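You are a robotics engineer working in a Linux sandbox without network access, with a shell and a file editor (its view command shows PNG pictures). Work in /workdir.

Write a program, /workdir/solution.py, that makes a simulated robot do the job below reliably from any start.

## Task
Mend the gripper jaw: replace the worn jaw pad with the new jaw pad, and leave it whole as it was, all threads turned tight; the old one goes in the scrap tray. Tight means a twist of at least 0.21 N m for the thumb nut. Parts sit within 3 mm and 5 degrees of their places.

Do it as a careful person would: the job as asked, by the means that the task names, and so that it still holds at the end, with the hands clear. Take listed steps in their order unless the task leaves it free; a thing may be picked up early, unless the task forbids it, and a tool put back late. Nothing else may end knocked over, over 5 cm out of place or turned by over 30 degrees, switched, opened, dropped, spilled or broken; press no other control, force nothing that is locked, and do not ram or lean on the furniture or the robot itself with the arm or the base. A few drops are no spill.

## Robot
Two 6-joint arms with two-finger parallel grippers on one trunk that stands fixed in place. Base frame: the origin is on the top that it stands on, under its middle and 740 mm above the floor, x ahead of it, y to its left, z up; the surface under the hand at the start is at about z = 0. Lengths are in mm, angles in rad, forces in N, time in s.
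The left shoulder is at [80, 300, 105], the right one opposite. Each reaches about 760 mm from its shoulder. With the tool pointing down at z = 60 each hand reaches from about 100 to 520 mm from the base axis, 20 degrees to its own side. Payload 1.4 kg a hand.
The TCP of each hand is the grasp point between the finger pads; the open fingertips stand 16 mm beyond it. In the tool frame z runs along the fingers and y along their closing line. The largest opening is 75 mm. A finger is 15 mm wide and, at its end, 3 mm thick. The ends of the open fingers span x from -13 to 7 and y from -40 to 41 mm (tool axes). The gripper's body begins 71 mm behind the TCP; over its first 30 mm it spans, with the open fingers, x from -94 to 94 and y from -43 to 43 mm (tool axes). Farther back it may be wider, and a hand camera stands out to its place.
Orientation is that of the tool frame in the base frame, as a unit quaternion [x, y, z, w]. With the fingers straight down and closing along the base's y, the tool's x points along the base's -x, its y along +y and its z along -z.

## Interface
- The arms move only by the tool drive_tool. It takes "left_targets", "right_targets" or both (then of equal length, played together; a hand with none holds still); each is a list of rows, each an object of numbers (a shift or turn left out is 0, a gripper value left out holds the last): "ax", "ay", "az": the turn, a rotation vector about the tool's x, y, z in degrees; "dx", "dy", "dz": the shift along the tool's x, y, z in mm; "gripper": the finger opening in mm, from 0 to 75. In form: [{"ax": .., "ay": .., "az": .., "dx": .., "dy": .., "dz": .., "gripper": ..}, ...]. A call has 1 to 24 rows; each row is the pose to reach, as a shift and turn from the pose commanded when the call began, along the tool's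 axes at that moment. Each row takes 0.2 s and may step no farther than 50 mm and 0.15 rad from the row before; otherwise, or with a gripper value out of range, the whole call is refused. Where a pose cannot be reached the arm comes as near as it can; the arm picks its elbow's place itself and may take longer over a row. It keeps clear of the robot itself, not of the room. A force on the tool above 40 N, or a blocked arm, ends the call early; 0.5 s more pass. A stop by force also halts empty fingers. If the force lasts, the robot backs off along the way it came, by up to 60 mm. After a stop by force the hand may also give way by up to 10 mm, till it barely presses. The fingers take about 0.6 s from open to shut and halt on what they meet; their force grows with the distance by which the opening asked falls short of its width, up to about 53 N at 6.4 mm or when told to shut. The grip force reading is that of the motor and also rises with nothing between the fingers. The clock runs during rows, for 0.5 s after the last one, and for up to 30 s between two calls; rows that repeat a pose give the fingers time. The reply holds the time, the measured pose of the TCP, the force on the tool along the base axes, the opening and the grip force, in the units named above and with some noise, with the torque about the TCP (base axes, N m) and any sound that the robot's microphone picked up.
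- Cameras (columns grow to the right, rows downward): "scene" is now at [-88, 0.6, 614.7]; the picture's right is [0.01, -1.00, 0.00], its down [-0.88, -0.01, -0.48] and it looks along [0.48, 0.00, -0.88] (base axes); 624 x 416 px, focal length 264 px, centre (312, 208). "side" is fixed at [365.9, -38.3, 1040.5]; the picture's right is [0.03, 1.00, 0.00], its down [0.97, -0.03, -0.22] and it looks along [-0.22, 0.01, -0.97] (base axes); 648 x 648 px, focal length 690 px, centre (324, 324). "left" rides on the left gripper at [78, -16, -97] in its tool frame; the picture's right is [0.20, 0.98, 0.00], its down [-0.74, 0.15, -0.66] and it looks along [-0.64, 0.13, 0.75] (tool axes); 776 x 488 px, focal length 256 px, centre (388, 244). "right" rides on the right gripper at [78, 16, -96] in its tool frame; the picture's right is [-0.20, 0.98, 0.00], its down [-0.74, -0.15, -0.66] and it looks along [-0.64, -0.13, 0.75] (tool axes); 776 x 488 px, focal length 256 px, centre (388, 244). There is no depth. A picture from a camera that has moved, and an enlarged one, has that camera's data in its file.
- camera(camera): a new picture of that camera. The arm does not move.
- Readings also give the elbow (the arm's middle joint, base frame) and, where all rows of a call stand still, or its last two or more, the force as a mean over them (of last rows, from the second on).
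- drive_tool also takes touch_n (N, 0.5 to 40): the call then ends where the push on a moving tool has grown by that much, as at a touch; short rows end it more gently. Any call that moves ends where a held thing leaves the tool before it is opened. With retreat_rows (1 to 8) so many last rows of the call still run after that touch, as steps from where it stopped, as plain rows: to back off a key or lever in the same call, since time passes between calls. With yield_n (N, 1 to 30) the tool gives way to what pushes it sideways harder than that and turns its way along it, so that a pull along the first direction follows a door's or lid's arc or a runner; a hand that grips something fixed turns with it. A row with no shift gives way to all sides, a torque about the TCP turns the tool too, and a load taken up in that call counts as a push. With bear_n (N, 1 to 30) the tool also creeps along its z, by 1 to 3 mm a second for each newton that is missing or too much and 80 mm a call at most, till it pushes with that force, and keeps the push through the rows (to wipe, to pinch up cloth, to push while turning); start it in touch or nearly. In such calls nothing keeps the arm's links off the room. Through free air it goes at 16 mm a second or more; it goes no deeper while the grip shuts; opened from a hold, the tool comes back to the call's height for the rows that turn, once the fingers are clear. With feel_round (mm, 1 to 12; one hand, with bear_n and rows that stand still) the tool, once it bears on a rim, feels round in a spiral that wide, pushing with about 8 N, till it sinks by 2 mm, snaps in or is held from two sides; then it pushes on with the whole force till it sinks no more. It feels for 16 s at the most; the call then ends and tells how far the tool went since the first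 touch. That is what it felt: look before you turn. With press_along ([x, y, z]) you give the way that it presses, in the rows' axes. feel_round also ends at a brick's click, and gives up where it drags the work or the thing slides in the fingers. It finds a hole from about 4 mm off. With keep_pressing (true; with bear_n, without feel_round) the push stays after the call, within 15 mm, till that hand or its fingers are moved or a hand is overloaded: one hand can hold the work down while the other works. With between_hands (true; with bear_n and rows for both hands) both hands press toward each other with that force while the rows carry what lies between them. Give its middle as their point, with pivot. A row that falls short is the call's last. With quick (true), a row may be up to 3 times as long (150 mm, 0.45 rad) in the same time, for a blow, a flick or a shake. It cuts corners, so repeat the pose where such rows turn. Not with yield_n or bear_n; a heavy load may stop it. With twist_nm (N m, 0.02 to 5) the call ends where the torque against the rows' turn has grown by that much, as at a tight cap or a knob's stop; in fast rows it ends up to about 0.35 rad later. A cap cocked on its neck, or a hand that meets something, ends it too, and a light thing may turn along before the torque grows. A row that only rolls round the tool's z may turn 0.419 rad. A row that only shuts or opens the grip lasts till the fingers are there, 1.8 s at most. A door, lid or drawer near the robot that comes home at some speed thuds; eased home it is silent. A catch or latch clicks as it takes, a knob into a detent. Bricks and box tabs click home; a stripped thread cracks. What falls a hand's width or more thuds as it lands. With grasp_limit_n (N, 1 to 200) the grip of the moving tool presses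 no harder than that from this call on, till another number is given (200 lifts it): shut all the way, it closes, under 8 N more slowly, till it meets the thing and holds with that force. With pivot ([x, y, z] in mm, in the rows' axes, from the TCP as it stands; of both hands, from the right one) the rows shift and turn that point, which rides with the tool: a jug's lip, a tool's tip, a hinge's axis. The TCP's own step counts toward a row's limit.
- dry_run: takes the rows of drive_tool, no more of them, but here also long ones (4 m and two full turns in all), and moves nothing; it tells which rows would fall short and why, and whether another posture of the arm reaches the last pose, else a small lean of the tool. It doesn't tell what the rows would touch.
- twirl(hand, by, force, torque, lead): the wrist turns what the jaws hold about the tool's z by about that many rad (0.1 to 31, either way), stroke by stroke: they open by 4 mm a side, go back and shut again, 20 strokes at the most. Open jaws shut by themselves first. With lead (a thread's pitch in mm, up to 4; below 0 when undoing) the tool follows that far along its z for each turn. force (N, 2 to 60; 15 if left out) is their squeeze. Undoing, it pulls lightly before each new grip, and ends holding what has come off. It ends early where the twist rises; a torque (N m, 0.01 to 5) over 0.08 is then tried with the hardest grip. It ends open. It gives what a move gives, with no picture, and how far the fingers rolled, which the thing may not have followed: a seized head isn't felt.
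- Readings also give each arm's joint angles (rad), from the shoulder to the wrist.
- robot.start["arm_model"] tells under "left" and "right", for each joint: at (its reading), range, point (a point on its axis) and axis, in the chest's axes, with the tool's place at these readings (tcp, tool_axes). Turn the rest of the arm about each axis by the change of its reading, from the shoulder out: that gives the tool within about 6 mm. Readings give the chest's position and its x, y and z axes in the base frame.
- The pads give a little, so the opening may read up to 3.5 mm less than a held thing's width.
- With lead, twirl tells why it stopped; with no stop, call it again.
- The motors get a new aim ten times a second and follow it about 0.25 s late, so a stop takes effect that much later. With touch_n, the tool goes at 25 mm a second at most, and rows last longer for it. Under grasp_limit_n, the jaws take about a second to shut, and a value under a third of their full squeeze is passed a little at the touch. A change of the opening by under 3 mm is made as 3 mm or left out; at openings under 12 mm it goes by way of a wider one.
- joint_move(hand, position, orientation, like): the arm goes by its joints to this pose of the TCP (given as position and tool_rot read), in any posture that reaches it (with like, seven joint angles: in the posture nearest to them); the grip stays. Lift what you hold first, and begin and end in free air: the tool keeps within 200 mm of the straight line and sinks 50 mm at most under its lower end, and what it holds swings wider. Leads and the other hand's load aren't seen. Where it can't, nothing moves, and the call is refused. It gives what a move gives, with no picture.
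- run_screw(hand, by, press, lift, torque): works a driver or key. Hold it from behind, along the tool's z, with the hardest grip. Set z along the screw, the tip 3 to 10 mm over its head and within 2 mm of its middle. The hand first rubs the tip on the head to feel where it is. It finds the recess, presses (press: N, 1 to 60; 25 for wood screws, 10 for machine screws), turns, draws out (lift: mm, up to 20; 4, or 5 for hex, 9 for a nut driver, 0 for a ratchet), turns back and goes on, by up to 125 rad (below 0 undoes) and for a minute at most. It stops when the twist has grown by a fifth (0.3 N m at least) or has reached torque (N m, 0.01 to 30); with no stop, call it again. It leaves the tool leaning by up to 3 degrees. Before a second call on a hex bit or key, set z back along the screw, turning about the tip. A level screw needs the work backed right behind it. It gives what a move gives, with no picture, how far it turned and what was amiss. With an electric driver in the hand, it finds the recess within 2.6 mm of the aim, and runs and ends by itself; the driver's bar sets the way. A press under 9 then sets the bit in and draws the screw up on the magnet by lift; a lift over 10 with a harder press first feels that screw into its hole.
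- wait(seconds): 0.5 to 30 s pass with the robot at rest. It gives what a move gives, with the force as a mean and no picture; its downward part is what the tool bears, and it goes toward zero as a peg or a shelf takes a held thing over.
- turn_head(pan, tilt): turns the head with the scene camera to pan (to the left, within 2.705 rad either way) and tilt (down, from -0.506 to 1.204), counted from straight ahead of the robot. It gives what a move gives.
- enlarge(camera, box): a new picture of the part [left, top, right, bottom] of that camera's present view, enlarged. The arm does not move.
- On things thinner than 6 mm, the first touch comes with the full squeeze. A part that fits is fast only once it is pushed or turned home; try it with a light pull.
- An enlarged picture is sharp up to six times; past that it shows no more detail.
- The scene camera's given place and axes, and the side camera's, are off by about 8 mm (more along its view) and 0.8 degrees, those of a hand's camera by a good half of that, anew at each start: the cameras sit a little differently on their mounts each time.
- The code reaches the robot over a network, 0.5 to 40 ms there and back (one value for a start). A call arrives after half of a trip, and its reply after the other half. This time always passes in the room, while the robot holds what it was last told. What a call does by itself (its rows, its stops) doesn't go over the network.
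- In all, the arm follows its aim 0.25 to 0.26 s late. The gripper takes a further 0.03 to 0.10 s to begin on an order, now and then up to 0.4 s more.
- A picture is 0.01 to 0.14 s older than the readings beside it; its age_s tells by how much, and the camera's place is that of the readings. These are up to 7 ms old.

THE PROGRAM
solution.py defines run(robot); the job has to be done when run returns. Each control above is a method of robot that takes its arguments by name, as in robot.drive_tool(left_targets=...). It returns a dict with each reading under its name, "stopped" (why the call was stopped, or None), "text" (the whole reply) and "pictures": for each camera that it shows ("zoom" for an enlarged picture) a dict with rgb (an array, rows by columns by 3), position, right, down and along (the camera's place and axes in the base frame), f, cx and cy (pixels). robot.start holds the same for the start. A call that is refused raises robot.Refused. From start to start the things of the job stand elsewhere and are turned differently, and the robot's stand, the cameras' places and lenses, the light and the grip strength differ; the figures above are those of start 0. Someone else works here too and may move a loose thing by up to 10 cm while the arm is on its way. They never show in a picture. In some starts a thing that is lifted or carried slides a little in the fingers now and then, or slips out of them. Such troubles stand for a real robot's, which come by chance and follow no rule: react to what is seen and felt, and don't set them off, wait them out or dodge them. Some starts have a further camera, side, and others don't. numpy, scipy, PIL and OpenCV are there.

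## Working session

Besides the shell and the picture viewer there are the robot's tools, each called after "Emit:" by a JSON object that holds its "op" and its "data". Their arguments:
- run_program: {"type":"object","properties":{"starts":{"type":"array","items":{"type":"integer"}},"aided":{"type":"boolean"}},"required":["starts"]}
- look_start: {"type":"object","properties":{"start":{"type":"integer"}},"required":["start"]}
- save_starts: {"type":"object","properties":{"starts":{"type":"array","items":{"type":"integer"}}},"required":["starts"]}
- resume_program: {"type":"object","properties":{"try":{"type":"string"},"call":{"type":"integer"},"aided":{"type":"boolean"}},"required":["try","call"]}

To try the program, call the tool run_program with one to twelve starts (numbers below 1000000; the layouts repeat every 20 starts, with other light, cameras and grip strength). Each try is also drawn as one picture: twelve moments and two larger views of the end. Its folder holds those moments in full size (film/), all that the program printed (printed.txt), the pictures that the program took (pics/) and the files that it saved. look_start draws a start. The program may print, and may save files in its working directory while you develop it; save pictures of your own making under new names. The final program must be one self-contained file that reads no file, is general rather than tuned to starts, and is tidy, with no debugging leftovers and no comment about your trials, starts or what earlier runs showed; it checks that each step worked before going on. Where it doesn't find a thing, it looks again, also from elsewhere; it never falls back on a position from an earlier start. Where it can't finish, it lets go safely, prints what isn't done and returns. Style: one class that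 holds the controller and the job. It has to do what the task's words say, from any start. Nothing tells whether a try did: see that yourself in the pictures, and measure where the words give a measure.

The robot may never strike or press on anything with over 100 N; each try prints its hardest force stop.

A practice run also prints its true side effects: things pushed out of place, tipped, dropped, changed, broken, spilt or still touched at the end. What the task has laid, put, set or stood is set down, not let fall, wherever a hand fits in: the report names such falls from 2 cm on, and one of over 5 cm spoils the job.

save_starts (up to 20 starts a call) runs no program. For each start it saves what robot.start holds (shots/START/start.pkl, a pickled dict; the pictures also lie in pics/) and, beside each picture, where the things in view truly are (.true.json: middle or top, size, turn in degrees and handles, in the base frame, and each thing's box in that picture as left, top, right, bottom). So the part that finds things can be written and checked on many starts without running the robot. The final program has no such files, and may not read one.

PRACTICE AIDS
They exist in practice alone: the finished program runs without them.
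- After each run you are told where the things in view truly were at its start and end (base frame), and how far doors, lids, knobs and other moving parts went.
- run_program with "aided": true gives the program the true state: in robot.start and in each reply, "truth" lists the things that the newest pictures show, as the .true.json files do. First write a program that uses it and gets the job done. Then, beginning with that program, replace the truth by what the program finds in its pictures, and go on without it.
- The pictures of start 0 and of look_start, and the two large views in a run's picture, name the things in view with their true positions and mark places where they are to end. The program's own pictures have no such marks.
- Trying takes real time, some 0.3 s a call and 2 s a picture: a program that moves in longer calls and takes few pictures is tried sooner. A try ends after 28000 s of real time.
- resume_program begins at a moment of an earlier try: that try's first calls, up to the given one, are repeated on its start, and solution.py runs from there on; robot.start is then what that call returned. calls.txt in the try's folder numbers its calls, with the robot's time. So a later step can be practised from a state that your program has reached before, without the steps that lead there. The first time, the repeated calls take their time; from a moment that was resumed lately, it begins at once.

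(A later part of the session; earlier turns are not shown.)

```bash
cd /workdir/dev; cat src/e_seeing.py
```

```text
    # ---- Seeing

    def place(self, name):
        """Where a thing is, lying or held."""
        if name in self.lying:
            return self.lying[name]
        return next(self.holding(hand) for hand in self.held if self.held[hand][0] == name)

    def corners(self, name):
        return carry(self.place(name), THINGS[name].points)

    def seat(self, name):
        return self.lying['fixture'] @ pose(SEATS[name])

    def solids(self, name, at):
        if 'pad' not in name:
            return THINGS[name].shapes
        squeezed = [self.width(hand) + 0.25 for hand in self.held if self.held[hand][0] == name]
        return pad_shapes(THINGS[name].paint, np.clip(min(squeezed + [30]), 28.5, 30), self.is_home(name, at))

    def bodies(self):
        names = list(self.lying) + [name for name, _ in self.held.values()]
        return {name: (self.solids(name, self.place(name)), self.place(name)) for name in names}

    def relief(self, without):
        """A map of the heights of the robot's foot and of all lying things but one."""
        feet = [drum(0, 0, 20, (0, 500), 'black'), drum(0, 0, 50, (0, 30), 'black')]
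        for x, y in map(self.base, HANDS):
            feet += [block((x - 40, x + 40), (y - 105, y + 105), (0, 5), 'black'), drum(x, y, 40, (0, 100), 'black')]
        solids = [shape['points'] for shape in feet]
        solids += [carry(at, shape['points']) for name, at in self.lying.items() if name != without
                   for shape in THINGS[name].shapes]
        heights = np.zeros(MAP_SIZE, np.float32)
        for points in sorted(solids, key=lambda points: points[:, 2].max()):
            cover(heights, points, points[:, 2].max())
        return heights

    def place_camera(self, camera, pictures):
        for picture in pictures:
            picture['hands'] = {hand: (finger_shapes(self.width(hand)), self.tool(hand)) for hand in HANDS}
            picture['pose'] = (self.tool(camera) @ self.mount[camera] if camera in HANDS
                               else self.head_error @ camera_pose(picture))
        return pictures

    def snap(self, camera):
        return self.place_camera(camera, [dict(self.call('camera', camera=camera)['pictures'][camera])])[0]

    def zoom(self, camera, whole, points):
        """An enlarged picture of the part of a view that holds these points."""
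        ahead = carry(inverse(whole['pose']), points)
        ahead[:, 2] = np.maximum(ahead[:, 2], 20)
        size = np.array(whole['rgb'].shape[1::-1])
        pixels = np.clip(project(whole, ahead), 0, size)
        half = size / 2 * np.clip(((np.ptp(pixels, axis=0) + 24) / size).max(), 1 / 6, 0.7)
        middle = np.clip((pixels.min(0) + pixels.max(0)) / 2, half, size - half)
        box = np.r_[middle - half, middle + half].round().astype(int).tolist()
        close = self.call('enlarge', camera=camera, box=box)['pictures']['zoom']
        return dict(close, pose=whole['pose'], hands=whole['hands'])

    def calibrate(self, hand):
        """Finds how the camera sits on the hand, from the outline of the fingers."""
        for bearing in (50, 70, 30):
            self.rest(hand, bearing)
            whole, tool = self.snap(hand), self.tool(hand)
            fingers = finger_shapes(self.width(hand))
            close = self.zoom(hand, whole, carry(tool, np.vstack([shape['points'] for shape in fingers[1:5:2]])))
            motion, share, _ = fit([whole, close], {hand: (fingers, tool)}, [hand], whole['pose'],
                                   (5, 5, 5, 0.005, 0.005, 0.005))
            if share > 0.8:
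                self.mount[hand] = inverse(motion @ tool) @ whole['pose']
                return
        raise RuntimeError(f'the {hand} camera does not show its fingers clearly')

    def register(self, camera, pictures):
        """Corrects the camera's place by where its pictures show the fixture."""
        if camera not in HANDS:
            eye = pictures[0]['pose']
            motion, share, _ = fit(pictures, self.bodies(), ['fixture'], eye, (6, 6, 10, 0.008, 0.008, 0.012))
            if share > 0.5:
                self.head_error = inverse(motion) @ self.head_error
            self.place_camera(camera, pictures)
            return share > 0.5
        tool, effect = self.tool(camera), self.chain(camera, self.joints(camera))[2]
        doubt = self.doubt[camera] + np.diag(np.r_[np.zeros(11), PLAY ** 2])
        expected = effect @ doubt @ effect.T
        for leeway in (2, 4):
            motion, share, noise = fit(pictures, self.bodies(), ['fixture'], pose(tool[:3, 3]),
                                       leeway * np.sqrt(np.diag(expected)))
            if share > 0.68:
                gain = doubt @ effect.T @ np.linalg.inv(expected + noise)
                self.error[camera] = self.error[camera] + gain @ gap(tool, inverse(motion) @ tool)
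                self.doubt[camera] = doubt - gain @ effect @ doubt
                self.place_camera(camera, pictures)
                break
        return share > 0.68

    def look(self, camera, name, margin=0):
        """A whole and an enlarged picture of a thing, placed by the fixture as far as it shows."""
        whole = self.snap(camera)
        points = np.vstack([self.corners(name) + step * margin for step in (*np.eye(3), *-np.eye(3))])
        pictures = [whole, self.zoom(camera, whole, points)]
        self.register(camera, pictures)
        return pictures

    def match(self, name, pictures, guesses):
        """Fits a thing from one guess of pose and leeway after another; returns the best share and pose."""
        fits = []
        for at, sigma in guesses:
            motion, share, _ = fit(pictures, {**self.bodies(), name: (self.solids(name, at), at)}, [name], at, sigma)
            fits.append((share, motion @ at))
            if share > 0.8:
                break
        return max(fits, key=lambda option: option[0])

    def refit(self, name, pictures, sigma=NEAR, least=0.55):
        """Measures anew where a lying thing is; tells whether it was seen there."""
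        share, at = self.match(name, pictures, [(self.lying[name], sigma)])
        if share > least:
            self.lying[name] = at
        return share > least

    def may_hold(self, name, points):
        """Which points of a top view may belong to a thing: not those on the leaflet or on the thing's twin."""
        if 'leaflet' not in self.lying:
            return points[..., 0] < 400
        x, y, _ = np.moveaxis(carry(inverse(self.lying['leaflet']), points), -1, 0)
        allowed = (x < 10) | (np.abs(y) > 240 + x)
        for other, at in self.lying.items():
            if other != name and THINGS[other] is THINGS[name]:
                allowed &= np.linalg.norm((points - at[:3, 3])[..., :2], axis=-1) > 22 + at[2, 3] * 0.8
        return allowed

    def sightings(self, name, whole):
        """The level poses at which a picture shows a patch like a thing's."""
        kind = THINGS[name]
        middle = pose(-(kind.points.min(0) + kind.points.max(0)) / 2 * [1, 1, 0])
        return [at @ middle for at in candidates(whole, kind, lambda points: self.may_hold(name, points))]

    def note_bare(self):
        """Notes where the head sees the bare table."""
        points, paints = top_view(self.snap('scene'), 0)
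        table = cv2.medianBlur((paints == PAINT['table']).astype(np.uint8), 5)
        self.bare[tuple(cells(points[table > 0]).T)] = 1

    def locate_leaflet(self):
        """Finds the foot of the leaflet behind the fixture; if none shows, that room is kept clear."""
        def behind(points):
            x, y, _ = np.moveaxis(carry(inverse(self.lying['fixture']), points), -1, 0)
            return (x > 90) & (np.abs(y) < 200)

        feet = [at for at in candidates(self.snap('scene'), THINGS['leaflet'], behind) if abs(heading(at)) < 35]
        self.lying['leaflet'] = feet[0] @ pose((-20, 0, 0)) if feet else self.lying['fixture'] @ pose((100, 0, 0))

    def search(self, name, camera):
        """Seeks a thing that stands on the table where it was, and then in all that a camera shows of the work area."""
        kind, whole, best = THINGS[name], self.snap(camera), 0.55
        for at in ([self.lying[name]] if name in self.lying else []) + self.sightings(name, whole):
            if best < 0.8 and shows(whole, carry(at, kind.points)):
                pictures = [self.zoom(camera, whole, carry(at, kind.points))]
                for sigma in ((9, 9, 10 if name == 'fixture' else 4, 0.015, 0.015, 0.08), NEAR):
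                    share, at = self.match(name, pictures, [(at, sigma)])
                if share > best:
                    eye, sight = whole['pose'][:3, 3], at[:3, 3] - whole['pose'][:3, 3]
                    best, self.lying[name] = share, pose(eye - sight * eye[2] / sight[2]) @ spin(heading(at))
        return best > 0.55

    def viewpoints(self, point):
        """The nearest hand, and poses from which its camera sees a point from different sides."""
        hand = min(HANDS, key=lambda hand: np.linalg.norm(self.base(hand) - point[:2]))
        leaflet = self.lying['leaflet']
        point = carry(leaflet, np.minimum(carry(inverse(leaflet), point), (-40, np.inf, np.inf)))
        out = np.maximum(point[:2], (170, -np.inf)) - self.base(hand)
        middle = self.base(hand) + out / np.linalg.norm(out) * np.clip(np.linalg.norm(out), 240, 450)
        eyes = [downward((*middle, 125), self.bearing(hand, middle) + 180 + roll) @ pose((45, 0, 0))
                for roll in (-90, 0, 90)]
        return hand, [eye for eye in eyes if self.ease(hand, eye) > 0]

    def examine(self, name, guess):
        """Looks at a place from the head and from several sides; tells whether a thing lies there, any way up."""
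        kind, former, relief = THINGS[name], self.lying.pop(name), self.relief(name)
        others, views, silhouettes, fits = self.bodies(), [], [], [(0, former)]
        hand, eyes = self.viewpoints(guess[:3, 3])
        for camera, eye in [('scene', None)] + [(hand, eye) for eye in eyes]:
            self.lying[name] = guess
            if camera == hand:
                self.use(hand)
                self.cruise(hand, eye, gripper=75)
            views.append(self.look(camera, name, margin=35))
            silhouettes.append(silhouette(views[-1][1], others, kind.paint))
            poses = likely_poses(silhouettes, relief, kind, carry(guess, kind.core))
            if poses[0][0] > 0.1:
                guess = poses[0][1]
            elif camera == hand:
                break
        else:
            for score, at in poses[:4]:
                shares = []
                for pictures in views:
                    share, at = self.match(name, pictures, [(at, ASKEW)])
                    shares.append(share)
                fits.append((np.mean(shares) + score / 2, at))
        merit, at = max(fits, key=lambda option: option[0])
        self.lying[name] = relabelled(name, at, former) if merit > 0.7 else former
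        self.use(None)
        return merit > 0.7

    def trace(self, name, camera):
        """Seeks a part that may have tumbled, wherever a camera shows its paint and where it was."""
        self.use(None)
        return any(self.examine(name, at) for at in self.sightings(name, self.snap(camera)) + [self.lying[name]])

    def find(self, name, seek):
        """Seeks a thing from the head and from the hands, with the arms in different places."""
        for bearing in (None, 50, 85, 0):
            for hand in HANDS:
                if bearing is not None and hand not in self.held:
                    self.rest(hand, bearing)
            if any(seek(name, camera) for camera in ('scene', *HANDS)):
                return
        raise RuntimeError(f'the {name} was not found')

    def is_there(self, name):
        """Whether the head sees a part where it was."""
        former = self.lying[name]
        share, at = self.match(name, self.look('scene', name), [(former, NEAR)])
        return share > 0.5 and np.linalg.norm(gap(former, at)[:2]) < 8

    def review(self, names):
        """Sees whether these things still lie where they did, and seeks the others; returns those not seen."""
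        self.use(None)
        return [name for name in names if not (self.search(name, 'scene') if name == 'tray'
                                               else self.is_there(name) or self.trace(name, 'scene'))]

    def anchor(self):
        """Looks at the fixture from each hand; an offset that both arms share is one of the fixture's place."""
        for hand in HANDS:
            for roll in (SWEEP, -SWEEP):
                self.cruise(hand, self.on_stud(hand, CRUISE - NUT.hold, roll), gripper=self.span[hand] + SPARE_WIDTH)
                self.look(hand, 'fixture')
            self.note_bare()
            self.rest(hand)
        shared = np.zeros(len(ERROR))
        shared[8:10] = np.mean([self.error[hand][8:10] for hand in HANDS], axis=0)
        self.error = {hand: error - shared for hand, error in self.error.items()}
        self.lying = {name: pose(-shared[8:11]) @ at for name, at in self.lying.items()}
        self.head_error = pose(-shared[8:11]) @ self.head_error

    def survey(self):
        for hand in HANDS:
            tool = self.tool(hand)
            self.line(hand, pose((270, tool[1, 3], 115), tool[:3, :3]))
        for hand in HANDS:
            self.calibrate(hand)
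        self.call('turn_head', pan=0, tilt=1.1)
        self.find('fixture', self.search)
        self.lying.update({name: self.seat(name) for name in SEATS if name != 'new pad'})
        self.look('scene', 'fixture')
        self.anchor()
        self.note_bare()
        self.locate_leaflet()
        self.find('tray', self.search)
        self.find('new pad', self.search)
```

```bash
cd /workdir/dev; cat src/f_handling.py src/g_nuts.py
```

```text
    # ---- Handling

    def comfort(self, hand, tool):
        """How easily the hand comes down to a pose; it likes its roll in the middle of the range."""
        ease = min(self.ease(hand, tool), self.ease(hand, raised(tool, 35)) + 0.05, 0.35)
        return ease + 0.01 * np.cos(np.radians(heading(tool) - self.bearing(hand, tool[:3, 3]) - 180))

    def facing(self, hand, name, at, grasp):
        """Of the poses that look alike for a thing, the one that the hand reaches most easily, and how easily.

        The frame goes back the way round that it was, if it can."""
        cap = 0.05 if name == 'frame' and self.is_home(name, at) else 1
        return max(((at @ spin(turn), min(self.comfort(hand, at @ spin(turn) @ grasp), cap if turn else 1))
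                    for turn in THINGS[name].turns), key=lambda option: option[1])

    def grasps(self, name):
        """The ways to grip a thing from above as it lies, each as deep as the things around it allow:
        their cost, the tool's pose in the thing's frame, and the width between the fingers."""
        kind, relief = THINGS[name], cv2.dilate(self.relief(name), np.ones((5, 5)))
        at = raised(self.lying[name], max(0, -self.corners(name)[:, 2].min()))
        for turn, side, shift, lean in product(kind.turns, kind.sides, kind.shifts, kind.leans):
            grasp = (spin(turn) @ pose(kind.core + (0, shift, 0), (0, np.radians(side), 0))
                     @ downward((0, 0, 0), 90, lean) @ pose((0, 0, kind.core[2] - kind.hold)))
            if slant(at @ grasp) < 50:
                points = carry(grasp, hand_points(kind.sides[side] + SPARE_WIDTH))
                backs = np.arange(0, kind.spare + 1, 2)
                room = headroom(relief, carry(at, points - backs[:, None, None] * grasp[:3, 2]))
                costs = backs / 150 + np.maximum(0, 2 - room) / 20
                if costs.min() < 0.6:
                    yield (costs.min() + slant(grasp) / 300 + abs(shift) / 100,
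                           grasp @ pose((0, 0, -backs[costs.argmin()])), kind.sides[side])

    def plan(self, name, goal):
        """The best hands and grasps for a thing, first those that also reach its goal; the more has gone
        wrong, the more the choice is varied."""
        at, options, random = self.lying[name], [], np.random.default_rng(self.mishaps)
        for (cost, grasp, span), hand in product(self.grasps(name), HANDS):
            ease = self.comfort(hand, at @ grasp)
            if ease > -0.1:
                onward = (0 if not is_plain(name, grasp) else 1 if goal is None
                          else max(0, self.facing(hand, name, goal, grasp)[1]))
                merit = (min(ease, onward, 0.32) + min(ease, 0.12) + ease / 100 - cost
                         - np.linalg.norm(self.base(hand) - at[:2, 3]) / 50000)
                options.append((merit + random.normal(0, 0.004 * self.mishaps ** 2), hand, grasp, span))
        return [option[1:] for option in sorted(options, key=lambda option: -option[0])[:30]]

    def free_spots(self, name, rest, yaws, hands):
        """The clear places within these hands' range for a thing that rests this way, first those near its seat."""
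        floor = cv2.dilate(self.bare, np.ones((9, 9))) * (self.relief(name) == 0)
        clear = cv2.distanceTransform(floor, cv2.DIST_L2, 5)
        near = carry(self.lying['fixture'], (-95, 2 * SEATS[name][1], 0))
        places = np.array(list(product(np.arange(100, 450, 10), np.arange(-440, 441, 20), [0])))
        for base in map(self.base, hands):
            places = places[np.abs(np.linalg.norm(places[:, :2] - base, axis=1) - 310) < 170]
        spots = []
        for yaw in yaws:
            room = lookup(clear, carry(spin(yaw) @ rest, THINGS[name].wire) + places[:, None]).min(1)
            cost = np.linalg.norm(places - near, axis=1) + abs(yaw) + 6 * np.maximum(0, 35 - room)
            spots += [(cost[i], yaw, i) for i in np.flatnonzero(room > 12)]
        return [pose(places[i]) @ spin(yaw) @ rest for _, yaw, i in sorted(spots)]

    def obstacles(self, without):
        """A map of the heights of what stands on the table, with a margin round it."""
        heights = cv2.dilate(self.relief(without), np.ones((13, 13)))
        return np.where(heights > 0, heights + 5, -np.inf)

    def is_handy(self, hand, tool, obstacles, least):
        """Whether the open hand has room at a pose, and reaches it with this ease."""
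        return (headroom(obstacles, carry(tool, hand_points(self.span[hand] + SPARE_WIDTH))) > 0
                and self.comfort(hand, tool) > least)

    def take_hold(self, hand, name):
        self.held[hand] = (name, inverse(self.tool(hand)) @ self.lying.pop(name))

    def holding(self, hand):
        return self.tool(hand) @ self.held[hand][1]

    def check_hold(self, hand):
        """Measures anew how the thing sits in the fingers: midway between them, but it may have slid."""
        name, offset = self.held[hand]
        if not self.gripped(hand):
            raise RuntimeError(f'the {name} has slipped out of the fingers')
        self.held[hand] = (name, squared(offset))
        pictures = self.look(hand, name)
        at = self.holding(hand)
        share, at = self.match(name, pictures, [(raised(at, -sag), (0.4, slide, slide, slide / 50, 0.003, 0.003))
                                                for sag, slide in ((0, 2.5), (5, 7))])
        if share > 0.55:
            self.held[hand] = (name, inverse(self.tool(hand)) @ at)

    def approach(self, hand, name, grasp, margin):
        """Brings the open fingers round a thing, looking at it on the way."""
        seated = self.is_home(name, self.lying[name])
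        self.cruise(hand, self.over(hand, self.lying[name] @ grasp @ pose((0, 0, -22))))
        for back, sigma in ((22, WIDE), (0, NEAR), (0, NEAR)):
            if not self.refit(name, self.look(hand, name), SEATED if seated else sigma):
                raise RuntimeError(f'the {name} is not where it was')
            goal = self.lying[name] @ grasp @ pose((0, 0, -back))
            if back and not seated and not self.reaches(hand, self.lying[name] @ grasp, margin / 2):
                raise RuntimeError(f'the {name} lies too near the robot for this grip')
            if not self.settle(hand, goal, 1 + back / 10, 3, touch_n=20):
                if back or np.linalg.norm(gap(self.tool(hand), goal)[:3]) > 7:
                    raise RuntimeError(f'something is in the way to the {name}')
                return self.unload(hand)

    def pick(self, name, goal):
        """Grips a lying thing; returns the hand that holds it."""
        for margin, (hand, grasp, span) in product((10, 5, 0), self.plan(name, goal)):
            self.use(hand)
            self.span[hand] = span
            if abs(self.width(hand) - span - SPARE_WIDTH) > 3:
                self.release(hand)
            if self.reaches(hand, self.lying[name] @ grasp, margin):
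                break
        else:
            raise RuntimeError(f'the {name} is out of reach')
        self.approach(hand, name, grasp, margin)
        self.grip(hand, 0, THINGS[name].squeeze)
        for back in (2, 4):
            if self.width(hand) > span and not self.gripped(hand):
                self.release(hand)
                self.settle(hand, self.lying[name] @ grasp @ pose((0, 0, -back)), 0.7)
                self.grip(hand, 0, THINGS[name].squeeze)
        if name == 'frame' and self.gripped(hand):
            self.deepen(hand)
        if not self.gripped(hand):
            raise RuntimeError(f'the fingers missed the {name}')
        self.take_hold(hand, name)
        return hand

    def deepen(self, hand):
        """Slides the fingers down the sides of a flat thing till their tips stand on what it lies on."""
        self.grip(hand, self.width(hand) + 4)
        self.line(hand, self.tool(hand) @ pose((0, 0, 7)))
        self.grip(hand, 0)

    def bring(self, hand, goal):
        """Carries the held thing over its goal; returns the goal as the hand will meet it."""
        name, offset = self.held[hand]
        goal = self.facing(hand, name, goal, inverse(offset))[0]
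        if self.cruise(hand, self.over(hand, goal @ inverse(offset))):
            raise RuntimeError(f'the way with the {name} was cut short')
        return goal

    def hover(self, hand, goal, within, tries):
        """Brings the held thing to a pose by sight."""
        for _ in range(tries):
            self.check_hold(hand)
            miss = gap(self.holding(hand), goal)
            if np.linalg.norm(miss[:3] * [1, 1, 0.4]) < within and np.degrees(np.linalg.norm(miss[3:])) < within:
                break
            if not self.settle(hand, goal @ inverse(self.held[hand][1]), within * 0.7, touch_n=15):
                raise RuntimeError(f'the {self.held[hand][0]} was stopped on its way down')

    def let_go(self, hand):
        self.unload(hand)
        name = self.held[hand][0]
        self.lying[name] = self.holding(hand)
        del self.held[hand]
        self.release(hand)

    def set_down(self, hand, goal):
        """Lowers the held thing till the table or the tray bears it, and lets go."""
        name = self.held[hand][0]
        self.hover(hand, raised(goal, 14), 3, 3)
        self.press(hand, 3)
        if self.holding(hand)[2, 3] > goal[2, 3] + 8 or not self.gripped(hand):
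            raise RuntimeError(f'the {name} did not come down on its place')
        self.let_go(hand)

    def lay_aside(self, hand, goal):
        """Sets the held thing on the table, where a hand can take it on to its goal."""
        name, offset = self.held[hand]
        grasps = {hand: inverse(offset)}
        if goal is not None:
            plain = downward((0, 0, THINGS[name].hold), 90)
            grasps.setdefault(max(HANDS, key=lambda other: self.facing(other, name, goal, plain)[1]), plain)
        spots = self.free_spots(name, np.eye(4), (0,) if THINGS[name] is NUT else (0, 30, -30, 60, -60, 90), grasps)
        obstacles = self.obstacles(name)
        for least, spot in product((0.3, 0.15), spots):
            if all(self.is_handy(other, self.facing(other, name, spot, grasp)[0] @ grasp, obstacles, least)
                   for other, grasp in grasps.items()):
                return self.set_down(hand, self.bring(hand, spot))
        raise RuntimeError(f'there is no room to lay the {name} aside')

    def turn_up(self, hand):
        """Lays a thing that is held askew on the table, as nearly upright as the hand can slant.

        Where that is not far enough, the place must let the hand take it again from the other side."""
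        name, offset = self.held[hand]
        kind, grasp = THINGS[name], inverse(offset)
        axis = grasp[:3, 1] if kind is NUT else np.array([0, 1, 0])
        angle = np.degrees(np.arctan2(np.cross((0, 0, 1), grasp[:3, 2]) @ axis, -grasp[2, 2]))
        lean = np.clip(angle, -kind.steepest, kind.steepest)
        rest = pose(turn=axis * np.radians(angle - lean))
        rest = raised(rest, -carry(rest, kind.points)[:, 2].min())
        again = pose(kind.core, axis * np.radians(2 * lean)) @ pose(-kind.core) @ grasp
        tools = [grasp, again] if kind is NUT and tilt(rest) > 20 else [grasp]
        obstacles = self.obstacles(name)
        for spot in self.free_spots(name, rest, range(-180, 180, 30), [hand]):
            if (all(self.is_handy(hand, spot @ tool, obstacles, 0.15) for tool in tools)
                    and self.reaches(hand, spot @ grasp, 10)):
                break
        else:
            raise RuntimeError(f'there is no room to turn the {name} over')
        if (self.cruise(hand, self.over(hand, spot @ grasp))
                or not self.settle(hand, raised(spot @ grasp, 18), 2, touch_n=15)):
            raise RuntimeError(f'the way with the {name} was cut short')
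        self.press(hand, 3)
        self.let_go(hand)
        self.line(hand, self.tool(hand) @ pose((0, 0, -35)))

    def discard(self, hand, goal):
        """Sets the held thing down in the tray, which it looks at from above."""
        turn = inverse(goal) @ self.bring(hand, goal)
        if not self.refit('tray', self.look(hand, 'tray'), WIDE):
            raise RuntimeError('the tray is not where it was')
        self.set_down(hand, self.destination(self.held[hand][0], 'in the tray') @ turn)

    def is_home(self, name, at):
        miss = carry(inverse(self.seat(name)), at[:3, 3])
        return np.abs(miss[:2]).max() < THINGS[name].play[0] and miss[2] < THINGS[name].play[1] and tilt(at) < 12

    def insert(self, hand, goal):
        """Fits the held thing on its seat, feeling round where it meets a rim, or else lays it aside."""
        name = self.held[hand][0]
        goal = self.bring(hand, goal)
        above = raised(goal, THINGS[name].rim + 5)
        for _ in range(4):
            self.hover(hand, above, 1.1, 4)
            for options in ({}, {'feel_round': 5}):
                self.press(hand, 5, **options)
                self.check_hold(hand)
                if self.is_home(name, self.holding(hand)):
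                    self.let_go(hand)
                    self.lying[name] = raised(goal, max(0, self.lying[name][2, 3] - goal[2, 3] - 3))
                    return
            self.unload(hand)
            self.rise(hand, (above @ inverse(self.held[hand][1]))[2, 3] + 3, touch_n=15)
        self.lay_aside(hand, goal)

    # ---- The thumb nuts

    def on_stud(self, side, height, roll):
        """The tool's pose for a nut at this height of a stud, rolled from the middle of its range."""
        point = carry(self.lying['fixture'], (0, STUD[side], height + NUT.hold))
        return downward(point, self.bearing(side, point) + 180 + roll)

    def roll(self, side):
        tool = self.tool(side)
        return wrap(heading(tool) - self.bearing(side, tool[:3, 3]) - 180)

    def twist(self, side):
        return self.now[side + '_moment'][2]

    def nut_height(self, side):
        """Looks at a nut on its stud and tells how high it is."""
        name = side + ' nut'
        pictures = self.look(side, name)
        self.lying[name] = raised(self.seat(name), self.lying[name][2, 3] - FRAME_TOP)
        for leeway in (1.5, 6):
            if self.refit(name, pictures, (0.7, 0.7, leeway, 0.01, 0.01, 0.001)):
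                return self.lying[name][2, 3]
        raise RuntimeError(f'the {name} is not seen on its stud')

    def stroke(self, side, height, to, lead=PITCH, **options):
        """Rolls the hand about a stud, following its thread."""
        roll = self.roll(side)
        turns = np.linspace(0, to - roll, 2 + int(abs(to - roll) / 8.3))[1:]
        return self.follow(side, [self.on_stud(side, height + lead * turn / 360, roll + turn) for turn in turns],
                           **options)

    def grip_nut(self, side, roll):
        """Takes a new grip on a nut on its stud, at this roll; tells how high the nut is."""
        name = side + ' nut'
        height, self.span[side] = self.lying[name][2, 3], NUT.sides[0]
        self.release(side)
        if np.linalg.norm(gap(self.tool(side), self.on_stud(side, height, 0))[:3]) < 8:
            self.stroke(side, height, roll, lead=0)
        else:
            self.cruise(side, self.over(side, self.on_stud(side, height, roll)))
        for _ in range(3):
            height = self.nut_height(side)
            goal = self.on_stud(side, height, roll)
            miss = np.linalg.norm(gap(self.tool(side), goal)[:3])
            self.settle(side, goal, 1, 3)
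            if miss < 8:
                break
        self.grip(side, 0)
        if not self.gripped(side):
            raise RuntimeError(f'the fingers missed the {name}')
        return height

    def unscrew(self, side):
        """Undoes a nut stroke by stroke, till a light pull lifts it off."""
        name = side + ' nut'
        for _ in range(24):
            height = self.grip_nut(side, -SWEEP)
            self.stroke(side, height, SWEEP)
            if height > THREAD_START - 1.5 and self.gripped(side):
                start = self.tool(side)
                self.line(side, raised(start, 12), stride=2, touch_n=9)
                if self.tool(side)[2, 3] > start[2, 3] + 6 and self.gripped(side):
                    self.lying[name] = self.tool(side) @ inverse(downward((0, 0, NUT.hold), 90))
                    self.take_hold(side, name)
                    return
                self.line(side, start)
        raise RuntimeError(f'the {name} does not come off')

    def run_down(self, side):
        """Turns a nut down its stud till it meets the frame, and notes the twist that is read while it runs free."""
        drags = []
        for _ in range(24):
            height = self.grip_nut(side, SWEEP)
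            push = {'bear_n': 2} if height > THREAD_START - 2 else {}
            if not self.stroke(side, height, -SWEEP, twist_nm=0.2, **push):
                drags.append(self.twist(side))
            elif height < FRAME_TOP + 2:
                self.release(side)
                self.drag[side] = np.median(drags) if drags else self.drag.get(side, 0.1)
                return
        raise RuntimeError(f'the {side} nut does not run down its stud')

    def tighten(self, side):
        """Turns a nut on in small steps, reading the twist at rest, till it is well above the one asked for."""
        name, firmest = side + ' nut', 0
        for _ in range(4):
            if self.grip_nut(side, SWEEP) > FRAME_TOP + 2.5:
                raise RuntimeError(f'the {name} is not down on the frame')
            while firmest < FIRM and self.gripped(side) and self.roll(side) > -SWEEP:
                self.rows(side, [spin(5 if firmest < TIGHT else 2.5)] * 5)
                firmest = max(firmest, self.twist(side) - self.drag[side])
            self.release(side)
            if firmest >= FIRM:
                break
        if firmest < TIGHT + 0.05:
            raise RuntimeError(f'the {name} does not get tight')
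        print(f'The {name} bears {firmest:.2f} N m.')
```

```bash
cd /workdir/dev; cat src/h_job.py shim.py x12.py; cat vf.py; ls ../runs; ls ../runs/027_start0 | head -80
```

```text
    # ---- The job

    def is_done(self, name, state):
        if name not in self.lying:
            return False
        at, core = self.lying[name], THINGS[name].core
        in_tray = (np.abs(carry(inverse(self.lying['tray']) @ at, core)) < (45, 75, 30)).all()
        return {'on the table': carry(at, core)[2] < core[2] + 6 and not in_tray, 'in the tray': in_tray,
                'home': self.is_home(name, at)}.get(state, (name, state) in self.turned)

    def steps_left(self):
        """What is still to be done, in its order: the things and the states that they are to be in."""
        clearing = (CLEARING if not self.is_done('new pad', 'home')
                    else CLEARING[:2] if not self.is_done('frame', 'home') else [])
        return [step for step in clearing + MENDING if not self.is_done(*step)]

    def destination(self, name, state):
        if state == 'in the tray':
            return self.lying['tray'] @ pose((0, 0, TRAY_FLOOR))
        return self.seat(name) if state == 'home' else None

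    def take(self, name, goal):
        """Takes a thing up; a nut on a stud is undone first."""
        self.turned = {step for step in self.turned if step[0] != name}
        if THINGS[name] is NUT and self.is_home(name, self.lying[name]):
            hand = name.split()[0]
            self.use(hand)
            self.unscrew(hand)
        else:
            hand = self.pick(name, goal)
        self.rise(hand, self.carrying_height(hand))

    def move(self, name, state):
        """Takes a thing to the table, the tray or its seat, or as far toward it as one grip allows."""
        goal = self.destination(name, state)
        if not self.held:
            self.take(name, goal)
        hand, = self.held
        self.use(hand)
        if slant(self.held[hand][1]) > 35:
            self.turn_up(hand)
            return self.find(name, self.trace)
        self.check_hold(hand)
        grasp = inverse(self.held[hand][1])
        if goal is None or not is_plain(name, grasp) or self.facing(hand, name, goal, grasp)[1] <= 0:
            self.lay_aside(hand, goal)
        else:
            (self.insert if state == 'home' else self.discard)(hand, goal)
        self.rise(hand, self.tool(hand)[2, 3] + 30)
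        if not self.refit(name, self.look(hand, name), least=0.4 if state == 'in the tray' else 0.55):
            raise RuntimeError(f'the {name} is not where it was put')

    def turn(self, name, state):
        side = name.split()[0]
        self.use(side)
        (self.run_down if state == 'run down' else self.tighten)(side)
        self.turned.add((name, state))

    def draw_back(self):
        """Takes the working hand out of the way, with what it still holds."""
        hand = self.active
        if hand in self.held and not self.gripped(hand):
            at = self.holding(hand)
            self.lying[self.held.pop(hand)[0]] = raised(at, -at[2, 3])
        if hand is not None:
            self.unload(hand)
            if hand not in self.held:
                self.release(hand)
            self.rise(hand, self.carrying_height(hand), touch_n=15)
            self.rest(hand)

    def recover(self, name):
        """Finds out anew where everything is, after a mishap with a thing."""
        self.draw_back()
        self.review(['tray'])
        if not self.held:
            self.find(name, self.trace)
            self.review([other for other in SEATS if other != name])

    def mend(self):
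        """Does step after step, and whatever a mishap has undone, till a last look finds nothing amiss."""
        self.survey()
        for _ in range(60):
            if not self.steps_left():
                self.draw_back()
                unseen = self.review(['tray', *SEATS])
                if unseen:
                    raise RuntimeError(f'the {unseen[0]} is not seen in the last look')
                if not self.steps_left():
                    return
            name, state = self.steps_left()[0]
            try:
                (self.turn if state in ('run down', 'snug', 'tight') else self.move)(name, state)
            except RuntimeError as mishap:
                self.mishaps += 1
                if self.mishaps > 8:
                    raise
                print(f'Trying again: {mishap}.')
                self.recover(name)
            if self.is_done(name, state):
                self.mishaps = 0
        raise RuntimeError('the job makes no headway')

    def give_up(self):
        """Sets down what is still held, and takes the hands away."""
        self.draw_back()
        for hand in list(self.held):
            try:
                self.lay_aside(hand, None)
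            except RuntimeError:
                for _ in range(2):
                    self.press(hand, 3)
                self.let_go(hand)
            self.rest(hand)

    def work(self):
        try:
            self.mend()
            print('The jaw is mended.')
        except RuntimeError as reason:
            with suppress(RuntimeError):
                self.give_up()
            steps = self.steps_left() if 'new pad' in self.bodies() else MENDING
            print(f'Stopped: {reason}. Not done:', '; '.join(f'{name} {state}' for name, state in steps))


def run(robot):
    Mender(robot).work()


# ======== development shim ========
import pickle, time, sys, traceback, os
np.set_printoptions(precision=2, suppress=True, linewidth=190)
_fit = fit; _likely = likely_poses; _sil = silhouette
_log = open('log.txt', 'w', buffering=1)
def log(*a): print(*a, file=_log)
TRUE = {'frame': 'clamp frame', 'worn pad': 'worn jaw pad', 'new pad': 'new jaw pad', 'left nut': 'thumb nut', 'right nut': 'thumb nut', 'tray': 'scrap tray'}
DEV = None
def pack(p):
    return {k: (cv2.imencode('.jpg', v, [1, 96])[1] if k == 'rgb' else {h: (DEV.width(h), x[1]) for h, x in v.items()} if k == 'hands' else v) for k, v in p.items() if k != 'blurred'}
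def centre(name, at): return carry(at, (0, 0, 13 if 'pad' in name else THINGS[name].points[:, 2].max() / 2))
def fit(pictures, bodies, moving, frame, sigma):
    m, sh, db = _fit(pictures, bodies, moving, frame, sigma)
    e = gap(frame, m @ frame); at = m @ bodies[moving[0]][1]
    extra = ''
    if moving[0] in TRUE and DEV:
        c = centre(moving[0], at)
        extra = f' centre {c} tilt {tilt(at):.0f} {np.degrees(at[:2,2])} yaw {heading(at):.1f} {DEV.truth(moving[0], c)}'
    log(f'      [{DEV.n}:{DEV.k}] {sys._getframe(2).f_code.co_name} fit {moving[0]} share {sh:.2f} moved {e[:3]} {np.degrees(e[3:])}{extra}')
    if DEV.keep and (DEV.keep > 1 or moving[0] != 'fixture'):
        pickle.dump(([pack(p) for p in pictures], {k: (v[1], DEV.width(k) if k in HANDS else None) for k, v in bodies.items()}, moving, frame, sigma, m, sh, DEV.tr),
                    open(f'fit_{DEV.n:04d}_{DEV.k}_{moving[0].replace(" ", "_")}.pkl', 'wb'))
    DEV.k += 1
    return m, sh, db
def silhouette(picture, bodies, paint):
    DEV.views.append(pack(picture)); return _sil(picture, bodies, paint)
def likely_poses(silhouettes, relief, kind, near):
    t = time.process_time(); r = _likely(silhouettes, relief, kind, near)
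    log(f'      likely {time.process_time()-t:.1f}s near {near}', ' | '.join(f'{sc:.2f} {carry(at, kind.core).round()} t{tilt(at):.0f}' for sc, at in r))
    return r
class Dev(Mender):
    keep = 1; drops = {}; chance = 0
    def __init__(s, robot, state=None):
        global DEV
        DEV = s; s.n = 0; s.k = 0; s.tr = None; s.views = []; s.rng = np.random.default_rng(int(abs(robot.start['left_position'][0]) * 1000 + abs(robot.start['right_position'][2]) * 10)); s.dropped = {}
        if state:
            s.__dict__.update(pickle.load(open(state, 'rb'))); s.robot = robot
            if 'left_position' in robot.start: s.now = robot.start
        else: super().__init__(robot)
    def truth(s, name, c=None):
        t = s.tr; t = t['things'] if isinstance(t, dict) else t
        l = [(x['centre'], x['yaw'], x['tilt']) for x in t or [] if x['name'] == TRUE[name]]
        if c is not None and l: l = min(l, key=lambda x: np.linalg.norm(np.array(x[0]) - c))
        return f'TRUE {l}' if l else ''
    def call(s, control, **kw):
        s.n += 1; s.k = 0
        r = super().call(control, **kw)
        if r.get('truth'): s.tr = r['truth']
        if control not in ('camera', 'enlarge'):
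            h = 'left' if 'left_targets' in kw else 'right' if 'right_targets' in kw else kw.get('hand', s.active or 'left')
            rows = kw.get(h + '_targets', []); opt = {k: v for k, v in kw.items() if not k.endswith('_targets')}
            if rows and 'gripper' in rows[-1]: opt['g'] = rows[-1]['gripper']
            ex = ' | '.join(l[:150] for l in r['text'].split('\n') if l and not l.startswith(('left_', 'right_', 'chest', 'head', 't:', 'left joints', 'right joints')))
            if 'left_position' in r:
                t = s.tool(h); fr = sys._getframe(1); names = []
                while fr and len(names) < 4:
                    if fr.f_code.co_name not in ('rows', 'follow', 'call', '<genexpr>', '<lambda>'): names.append(fr.f_code.co_name)
                    fr = fr.f_back
                log(f'{s.n} t{r["t"]:.0f} {"<".join(names[:3])} {h[0]} x{len(rows)} {opt or ""} at {t[:3,3]} yaw {heading(t):.0f} sl {slant(t):.0f} F {r[h+"_force"]} M {r[h+"_moment"]} w {r[h+"_gripper_width"]} {ex}')
            else: log(s.n, control, ex)
        return r
    def mark(s, tag):
        d = {k: v for k, v in s.__dict__.items() if k not in ('robot', 'views')}; d['now'] = dict(s.now, pictures=None)
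        pickle.dump(d, open(f'state_{s.n}.pkl', 'wb')); log(f'#### {tag} at call {s.n}')
    def move(s, name, state):
        s.mark(f'move {name} {state}'); return super().move(name, state)
    def turn(s, name, state):
        s.mark(f'turn {name} {state}'); super().turn(name, state); log('>>>> drag', s.drag)
    def approach(s, hand, name, grasp, margin):
        t = s.lying[name] @ grasp
        log(f'>>>> grasp {name} {hand} margin {margin} span {s.span[hand]} at {grasp[:3,3]} slant {slant(grasp):.0f} tool slant {slant(t):.0f} z {t[:3,2]} ease {s.comfort(hand, t):.2f}')
        return super().approach(hand, name, grasp, margin)
    def recover(s, name):
        log('!!!! mishap', name, sys.exc_info()[1]); s.mark('mishap')
        super().recover(name)
    def examine(s, name, guess):
        s.views = []; lying = dict(s.lying); r = super().examine(name, guess); at = s.lying[name]; c = centre(name, at)
        log(f'>>>> examine [{s.n}] {name} {r} guess {guess[:2,3].round()} centre {c} tilt {tilt(at):.0f} yaw {heading(at):.0f} {s.truth(name, c)}')
        pickle.dump((name, guess, lying, s.views, r, at, s.tr), open(f'exam_{s.n:04d}.pkl', 'wb')); return r
    def anchor(s):
        a = s.lying['fixture'][:2, 3].copy(); super().anchor(); log('>>>> anchor', a, s.lying['fixture'][:2, 3], s.truth('frame'), s.error['left'][8:10])
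    def bring(s, hand, goal):
        name, offset = s.held[hand]
        if s.dropped.get(name, 0) < s.drops.get(name, 0) and s.rng.random() < s.chance:
            s.dropped[name] = s.dropped.get(name, 0) + 1
            path = s.route(hand, s.over(hand, s.facing(hand, name, goal, inverse(offset))[0] @ inverse(offset)))[:20]
            k = s.rng.integers(len(path)); rows = []
            for i, st in enumerate(s.steps(hand, path[:k + 2])):
                rows.append(dict(zip(('dx', 'dy', 'dz', 'ax', 'ay', 'az'), np.r_[st[:3, 3], np.degrees(rotvec(st))].tolist()), **({'gripper': 75} if i >= k - 1 else {})))
            try: s.call('drive_tool', **{hand + '_targets': rows})
            except RuntimeError: s.grip(hand, 75)
            raise RuntimeError(f'TEST DROP at row {k} of {len(path)}')
        return super().bring(hand, goal)
def run(robot):
    s=Dev(robot); s.drops={'left nut':1,'right nut':1,'frame':1,'worn pad':1,'new pad':1}; s.chance=0.8
    try: s.work()
    except Exception: log(traceback.format_exc()); raise
    log('END', s.tr)
"""vf.py RUN scale cols n[:k][w] ... : shows saved fits (zoom picture; w = whole) with outlines; r = raw"""
import sys,glob,pickle
from core import *
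from mont import mont
np.set_printoptions(precision=2, suppress=True, linewidth=170)
def loadfit(f):
    ps,b,mv,fr,sg,m,sh,tr=pickle.load(open(f,'rb'))
    for p in ps: p['rgb']=cv2.imdecode(p['rgb'],1)
    b={k:(finger_shapes(w) if k in HANDS else THINGS[k].shapes,a) for k,(a,w) in b.items()}
    return ps,b,mv,fr,sg,m,sh,tr
def overlay(p,b,mv,col=(0,255,0)):
    im=p['rgb'].copy(); X,n,c=outline(p,b,mv,5)
    for u in project(p,X): cv2.circle(im,tuple(((u-.5)*16).astype(int)),12,col,-1,cv2.LINE_AA,4)
    return im
if __name__=='__main__':
    run=sys.argv[1]; ims=[]
    for a in sys.argv[4:]:
        r=run
        if '/' in a: r,a=a.split('/')
        t=a.rstrip('wr'); n,k=(t.split(':')+['*'])[:2]
        f=sorted(glob.glob(f'/workdir/runs/{r}/fit_{int(n):04d}_{k}_*'))[-1]
        ps,b,mv,fr,sg,m,sh,tr=loadfit(f); b={k:(s,m@x if k in mv else x) for k,(s,x) in b.items()}
        p=ps[0] if 'w' in a else ps[-1]
        im=p['rgb'].copy() if 'r' in a else overlay(p,b,mv)
        cv2.putText(im,f.split('/')[-1][4:-4]+' %.2f'%sh,(5,18),0,.6,(255,255,0),2); ims.append(im)
    mont(ims,'/tmp/a.png',int(sys.argv[3]),float(sys.argv[2]))
002_start0
003_start0
004_start0
004_start3
005_start0
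006_start0
007_start0
008_start0
009_start0
010_start0
010_start13
010_start15
010_start5
010_start7
010_start9
011_start0
011_start5
011_start7
011_start9
012_start0
012_start9
013_start0
014_start0
015_start0
016_start0
017_start0
018_start0
018_start1
018_start11
018_start13
018_start5
018_start6
018_start7
018_start9
019_start0
020_start0
021_start5
022_start0
022_start1
022_start11
022_start13
022_start5
022_start6
022_start7
022_start9
023_start11
023_start25
023_start45
023_start5
024_start5
025_start11
025_start21
025_start22
025_start23
025_start24
025_start26
025_start28
025_start30
025_start32
025_start36
025_start38
025_start5
026_start0
026_start11
026_start5
026_start7
027_start0
027_start7
calls.txt
exam_0170.pkl
exam_0299.pkl
exam_0351.pkl
exam_0366.pkl
exam_0381.pkl
exam_0396.pkl
exam_0433.pkl
exam_0448.pkl
exam_0463.pkl
exam_0480.pkl
exam_0498.pkl
exam_0500.pkl
exam_0532.pkl
exam_0547.pkl
exam_0562.pkl
exam_0576.pkl
exam_0594.pkl
exam_0596.pkl
exam_0602.pkl
exam_0614.pkl
exam_0648.pkl
exam_0663.pkl
exam_0678.pkl
exam_0693.pkl
exam_0714.pkl
film
film.png
fit_0005_0_left.pkl
fit_0008_0_right.pkl
fit_0039_0_tray.pkl
fit_0039_1_tray.pkl
fit_0041_0_new_pad.pkl
fit_0041_1_new_pad.pkl
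fit_0046_1_left_nut.pkl
fit_0051_1_left_nut.pkl
fit_0059_1_left_nut.pkl
fit_0066_1_left_nut.pkl
fit_0073_1_left_nut.pkl
fit_0080_1_left_nut.pkl
fit_0088_1_left_nut.pkl
fit_0095_1_left_nut.pkl
fit_0104_1_left_nut.pkl
fit_0112_1_left_nut.pkl
fit_0121_1_left_nut.pkl
fit_0130_1_left_nut.pkl
fit_0141_1_left_nut.pkl
fit_0148_1_left_nut.pkl
fit_0154_0_tray.pkl
fit_0154_1_tray.pkl
fit_0155_0_tray.pkl
fit_0155_1_tray.pkl
fit_0168_10_left_nut.pkl
fit_0168_11_left_nut.pkl
fit_0168_12_left_nut.pkl
fit_0168_13_left_nut.pkl
fit_0168_14_left_nut.pkl
fit_0168_15_left_nut.pkl
fit_0168_16_left_nut.pkl
fit_0168_1_left_nut.pkl
fit_0168_2_left_nut.pkl
fit_0168_3_left_nut.pkl
fit_0168_4_left_nut.pkl
fit_0168_5_left_nut.pkl
fit_0168_6_left_nut.pkl
fit_0168_7_left_nut.pkl
fit_0168_8_left_nut.pkl
fit_0168_9_left_nut.pkl
fit_0172_1_worn_pad.pkl
fit_0174_1_new_pad.pkl
fit_0176_1_frame.pkl
fit_0178_1_right_nut.pkl
fit_0183_1_right_nut.pkl
fit_0188_1_right_nut.pkl
fit_0194_1_right_nut.pkl
fit_0201_1_right_nut.pkl
fit_0209_1_right_nut.pkl
fit_0215_1_right_nut.pkl
fit_0221_1_right_nut.pkl
fit_0229_1_right_nut.pkl
```

```bash
cd /workdir/runs/027_start7; grep -E '>>>>|!!!!|####' log.txt | cut -c1-220; cat printed.txt
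```

```text
>>>> anchor [212.43  73.76] [199.3   69.41] TRUE [([200.0, 70.0, 38.0], -90.0, 0)] [-12.04  -1.33]
#### move left nut on the table at call 41
!!!! mishap left nut TEST DROP at row 11 of 20
#### mishap at call 144
>>>> examine [162] left nut True guess [222. 327.] centre [224.31 330.38  17.84] tilt 162 yaw 65 TRUE ([228.0, 328.0, 14.0], -163.0, 90)
#### move right nut on the table at call 170
!!!! mishap right nut TEST DROP at row 16 of 20
#### mishap at call 276
>>>> examine [293] right nut True guess [135. -90.] centre [135.24 -89.37   9.5 ] tilt 2 yaw -159 TRUE ([135.0, -88.0, 12.0], -21.0, 0)
#### move frame on the table at call 301
>>>> grasp frame left margin 10 span 52 at [-0.  0. 19.] slant 0 tool slant 0 z [ 0.  0. -1.] ease 0.36
!!!! mishap frame TEST DROP at row 3 of 7
#### mishap at call 324
>>>> examine [346] frame True guess [264.  81.] centre [248.22  77.18  32.18] tilt 13 yaw 1 TRUE ([249.0, 78.0, 33.0], -89.0, 13)
#### move frame on the table at call 354
>>>> grasp frame left margin 10 span 52 at [-0. 70. 19.] slant 0 tool slant 13 z [-0.22 -0.   -0.97] ease 0.24
#### move worn pad in the tray at call 390
>>>> grasp worn pad right margin 10 span 29 at [ 0.   -2.   24.33] slant 10 tool slant 10 z [-0.    0.17 -0.98] ease 0.36
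!!!! mishap worn pad TEST DROP at row 9 of 12
#### mishap at call 416
>>>> examine [436] worn pad True guess [ 228. -117.] centre [ 217.38 -107.36   38.14] tilt 17 yaw 5 TRUE ([217.0, -107.0, 39.0], -85.0, 18)
#### move worn pad in the tray at call 444
>>>> grasp worn pad right margin 10 span 29 at [ 0.   -1.65 22.36] slant 10 tool slant 7 z [-0.03 -0.12 -0.99] ease 0.36
#### move new pad home at call 477
>>>> grasp new pad left margin 10 span 29 at [ 0.    1.65 22.36] slant 10 tool slant 10 z [-0.17 -0.03 -0.98] ease 0.24
!!!! mishap new pad TEST DROP at row 2 of 14
#### mishap at call 504
>>>> examine [524] new pad True guess [210. 393.] centre [209.16 397.07  11.86] tilt 1 yaw -79 TRUE ([213.0, 396.0, 13.0], -170.0, 0)
#### move new pad home at call 532
>>>> grasp new pad left margin 10 span 29 at [ 0.    1.65 22.36] slant 10 tool slant 11 z [-0.19 -0.03 -0.98] ease 0.28
#### move frame home at call 601
>>>> grasp frame right margin 10 span 52 at [ 0.   -2.43 18.79] slant 10 tool slant 10 z [-0.01  0.17 -0.99] ease 0.36
!!!! mishap frame the frame is not where it was
#### mishap at call 614
>>>> examine [638] frame True guess [342.  63.] centre [342.78  61.61   5.32] tilt 1 yaw 0 TRUE ([343.0, 62.0, 5.0], -91.0, 0)
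#### move frame home at call 646
>>>> grasp frame left margin 10 span 52 at [-0.  0. 19.] slant 0 tool slant 1 z [-0.01  0.   -1.  ] ease 0.36
!!!! mishap frame the frame has slipped out of the fingers
#### mishap at call 666
>>>> examine [685] frame False guess [-60.  -6.] centre [344.01  63.77   5.  ] tilt 1 yaw 0 TRUE ([342.0, 62.0, 5.0], -93.0, 0)
>>>> examine [699] frame True guess [339.  63.] centre [341.62  61.92   5.51] tilt 0 yaw -2 TRUE ([342.0, 62.0, 5.0], -93.0, 0)
#### move frame home at call 707
>>>> grasp frame left margin 10 span 52 at [-0.  0. 19.] slant 0 tool slant 0 z [-0.  0. -1.] ease 0.36
#### move left nut home at call 753
>>>> grasp left nut left margin 10 span 27 at [ 0.   4.6 12.9] slant 135 tool slant 27 z [-0.41  0.19 -0.89] ease 0.24
!!!! mishap left nut the left nut is not where it was
#### mishap at call 760
>>>> examine [778] left nut True guess [222. 327.] centre [224.14 328.37  13.33] tilt 91 yaw -163 TRUE ([228.0, 328.0, 14.0], -163.0, 90)
>>>> examine [798] new pad False guess [219.  69.] centre [198.53  70.87  44.17] tilt 0 yaw -179 TRUE ([200.0, 71.0, 42.0], 90.0, 0)
>>>> examine [813] new pad False guess [199.  71.] centre [198.53  70.87  44.17] tilt 0 yaw -179 TRUE ([200.0, 71.0, 42.0], 90.0, 0)
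#### move left nut home at call 817
>>>> grasp left nut left margin 10 span 27 at [ 0.    5.32 21.23] slant 55 tool slant 36 z [ 0.18 -0.57 -0.8 ] ease 0.17
>>>> examine [858] left nut True guess [198. 276.] centre [195.4  278.67  16.86] tilt 161 yaw -155 TRUE ([200.0, 278.0, 12.0], -46.0, 0)
#### move left nut home at call 858
>>>> grasp left nut left margin 10 span 27 at [ 0.    8.6  11.48] slant 125 tool slant 36 z [ 0.25 -0.53 -0.81] ease 0.13
!!!! mishap left nut the left nut is not where it was
#### mishap at call 863
>>>> examine [881] left nut True guess [198. 276.] centre [196.45 278.51  10.17] tilt 1 yaw -113 TRUE ([200.0, 278.0, 12.0], -46.0, 0)
>>>> examine [901] new pad False guess [216.  69.] centre [198.53  70.87  44.17] tilt 0 yaw -179 TRUE ([200.0, 71.0, 42.0], 90.0, 0)
>>>> examine [916] new pad False guess [199.  71.] centre [198.53  70.87  44.17] tilt 0 yaw -179 TRUE ([200.0, 71.0, 42.0], 90.0, 0)
#### move left nut home at call 920
>>>> grasp left nut left margin 10 span 27 at [ 0. -0. 20.] slant 0 tool slant 1 z [ 0.02 -0.01 -1.  ] ease 0.32
#### turn left nut run down at call 969
>>>> drag {'left': np.float64(0.07)}
#### move right nut home at call 1069
>>>> grasp right nut right margin 10 span 27 at [-0.  0. 20.] slant 0 tool slant 2 z [ 0.01 -0.03 -1.  ] ease 0.36
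#### turn right nut run down at call 1129
>>>> drag {'left': np.float64(0.07), 'right': np.float64(0.09)}
#### turn right nut snug at call 1224
>>>> drag {'left': np.float64(0.07), 'right': np.float64(0.09)}
#### turn left nut tight at call 1277
>>>> drag {'left': np.float64(0.07), 'right': np.float64(0.09)}
#### turn right nut tight at call 1294
>>>> drag {'left': np.float64(0.07), 'right': np.float64(0.09)}
>>>> examine [1341] new pad False guess [216.  72.] centre [198.53  70.87  44.17] tilt 0 yaw -179 TRUE ([200.0, 70.0, 42.0], 90.0, 0)
>>>> examine [1356] new pad False guess [199.  71.] centre [198.53  70.87  44.17] tilt 0 yaw -179 TRUE ([200.0, 70.0, 42.0], 90.0, 0)
>>>> examine [1369] frame False guess [-60.  -6.] centre [199.27  69.39  37.74] tilt 0 yaw 1 TRUE ([199.0, 70.0, 38.0], -90.0, 0)
>>>> examine [1384] frame False guess [  60. -312.] centre [199.27  69.39  37.74] tilt 0 yaw 1 TRUE ([199.0, 70.0, 38.0], -90.0, 0)
>>>> examine [1399] frame False guess [ 54. 297.] centre [199.27  69.39  37.74] tilt 0 yaw 1 TRUE ([199.0, 70.0, 38.0], -90.0, 0)
>>>> examine [1415] frame False guess [199.  69.] centre [199.27  69.39  37.74] tilt 0 yaw 1 TRUE ([199.0, 70.0, 38.0], -90.0, 0)
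>>>> examine [1431] left nut True guess [219. 168.] centre [197.63 156.1   65.7 ] tilt 155 yaw 177 TRUE ([200.0, 160.0, 54.0], -173.0, 0)
>>>> examine [1448] right nut True guess [222. -24.] centre [200.44 -20.47  54.39] tilt 1 yaw -100 TRUE ([200.0, -20.0, 55.0], 16.0, 0)
Trying again: TEST DROP at row 11 of 20.
Trying again: TEST DROP at row 16 of 20.
Trying again: TEST DROP at row 3 of 7.
Trying again: TEST DROP at row 9 of 12.
Trying again: TEST DROP at row 2 of 14.
Trying again: the frame is not where it was.
Trying again: the frame has slipped out of the fingers.
Trying again: the left nut is not where it was.
Trying again: the left nut is not where it was.
The right nut bears 0.59 N m.
The left nut bears 0.40 N m.
The right nut bears 0.43 N m.
Stopped: the tray is not seen in the last look. Not done: left nut home
```

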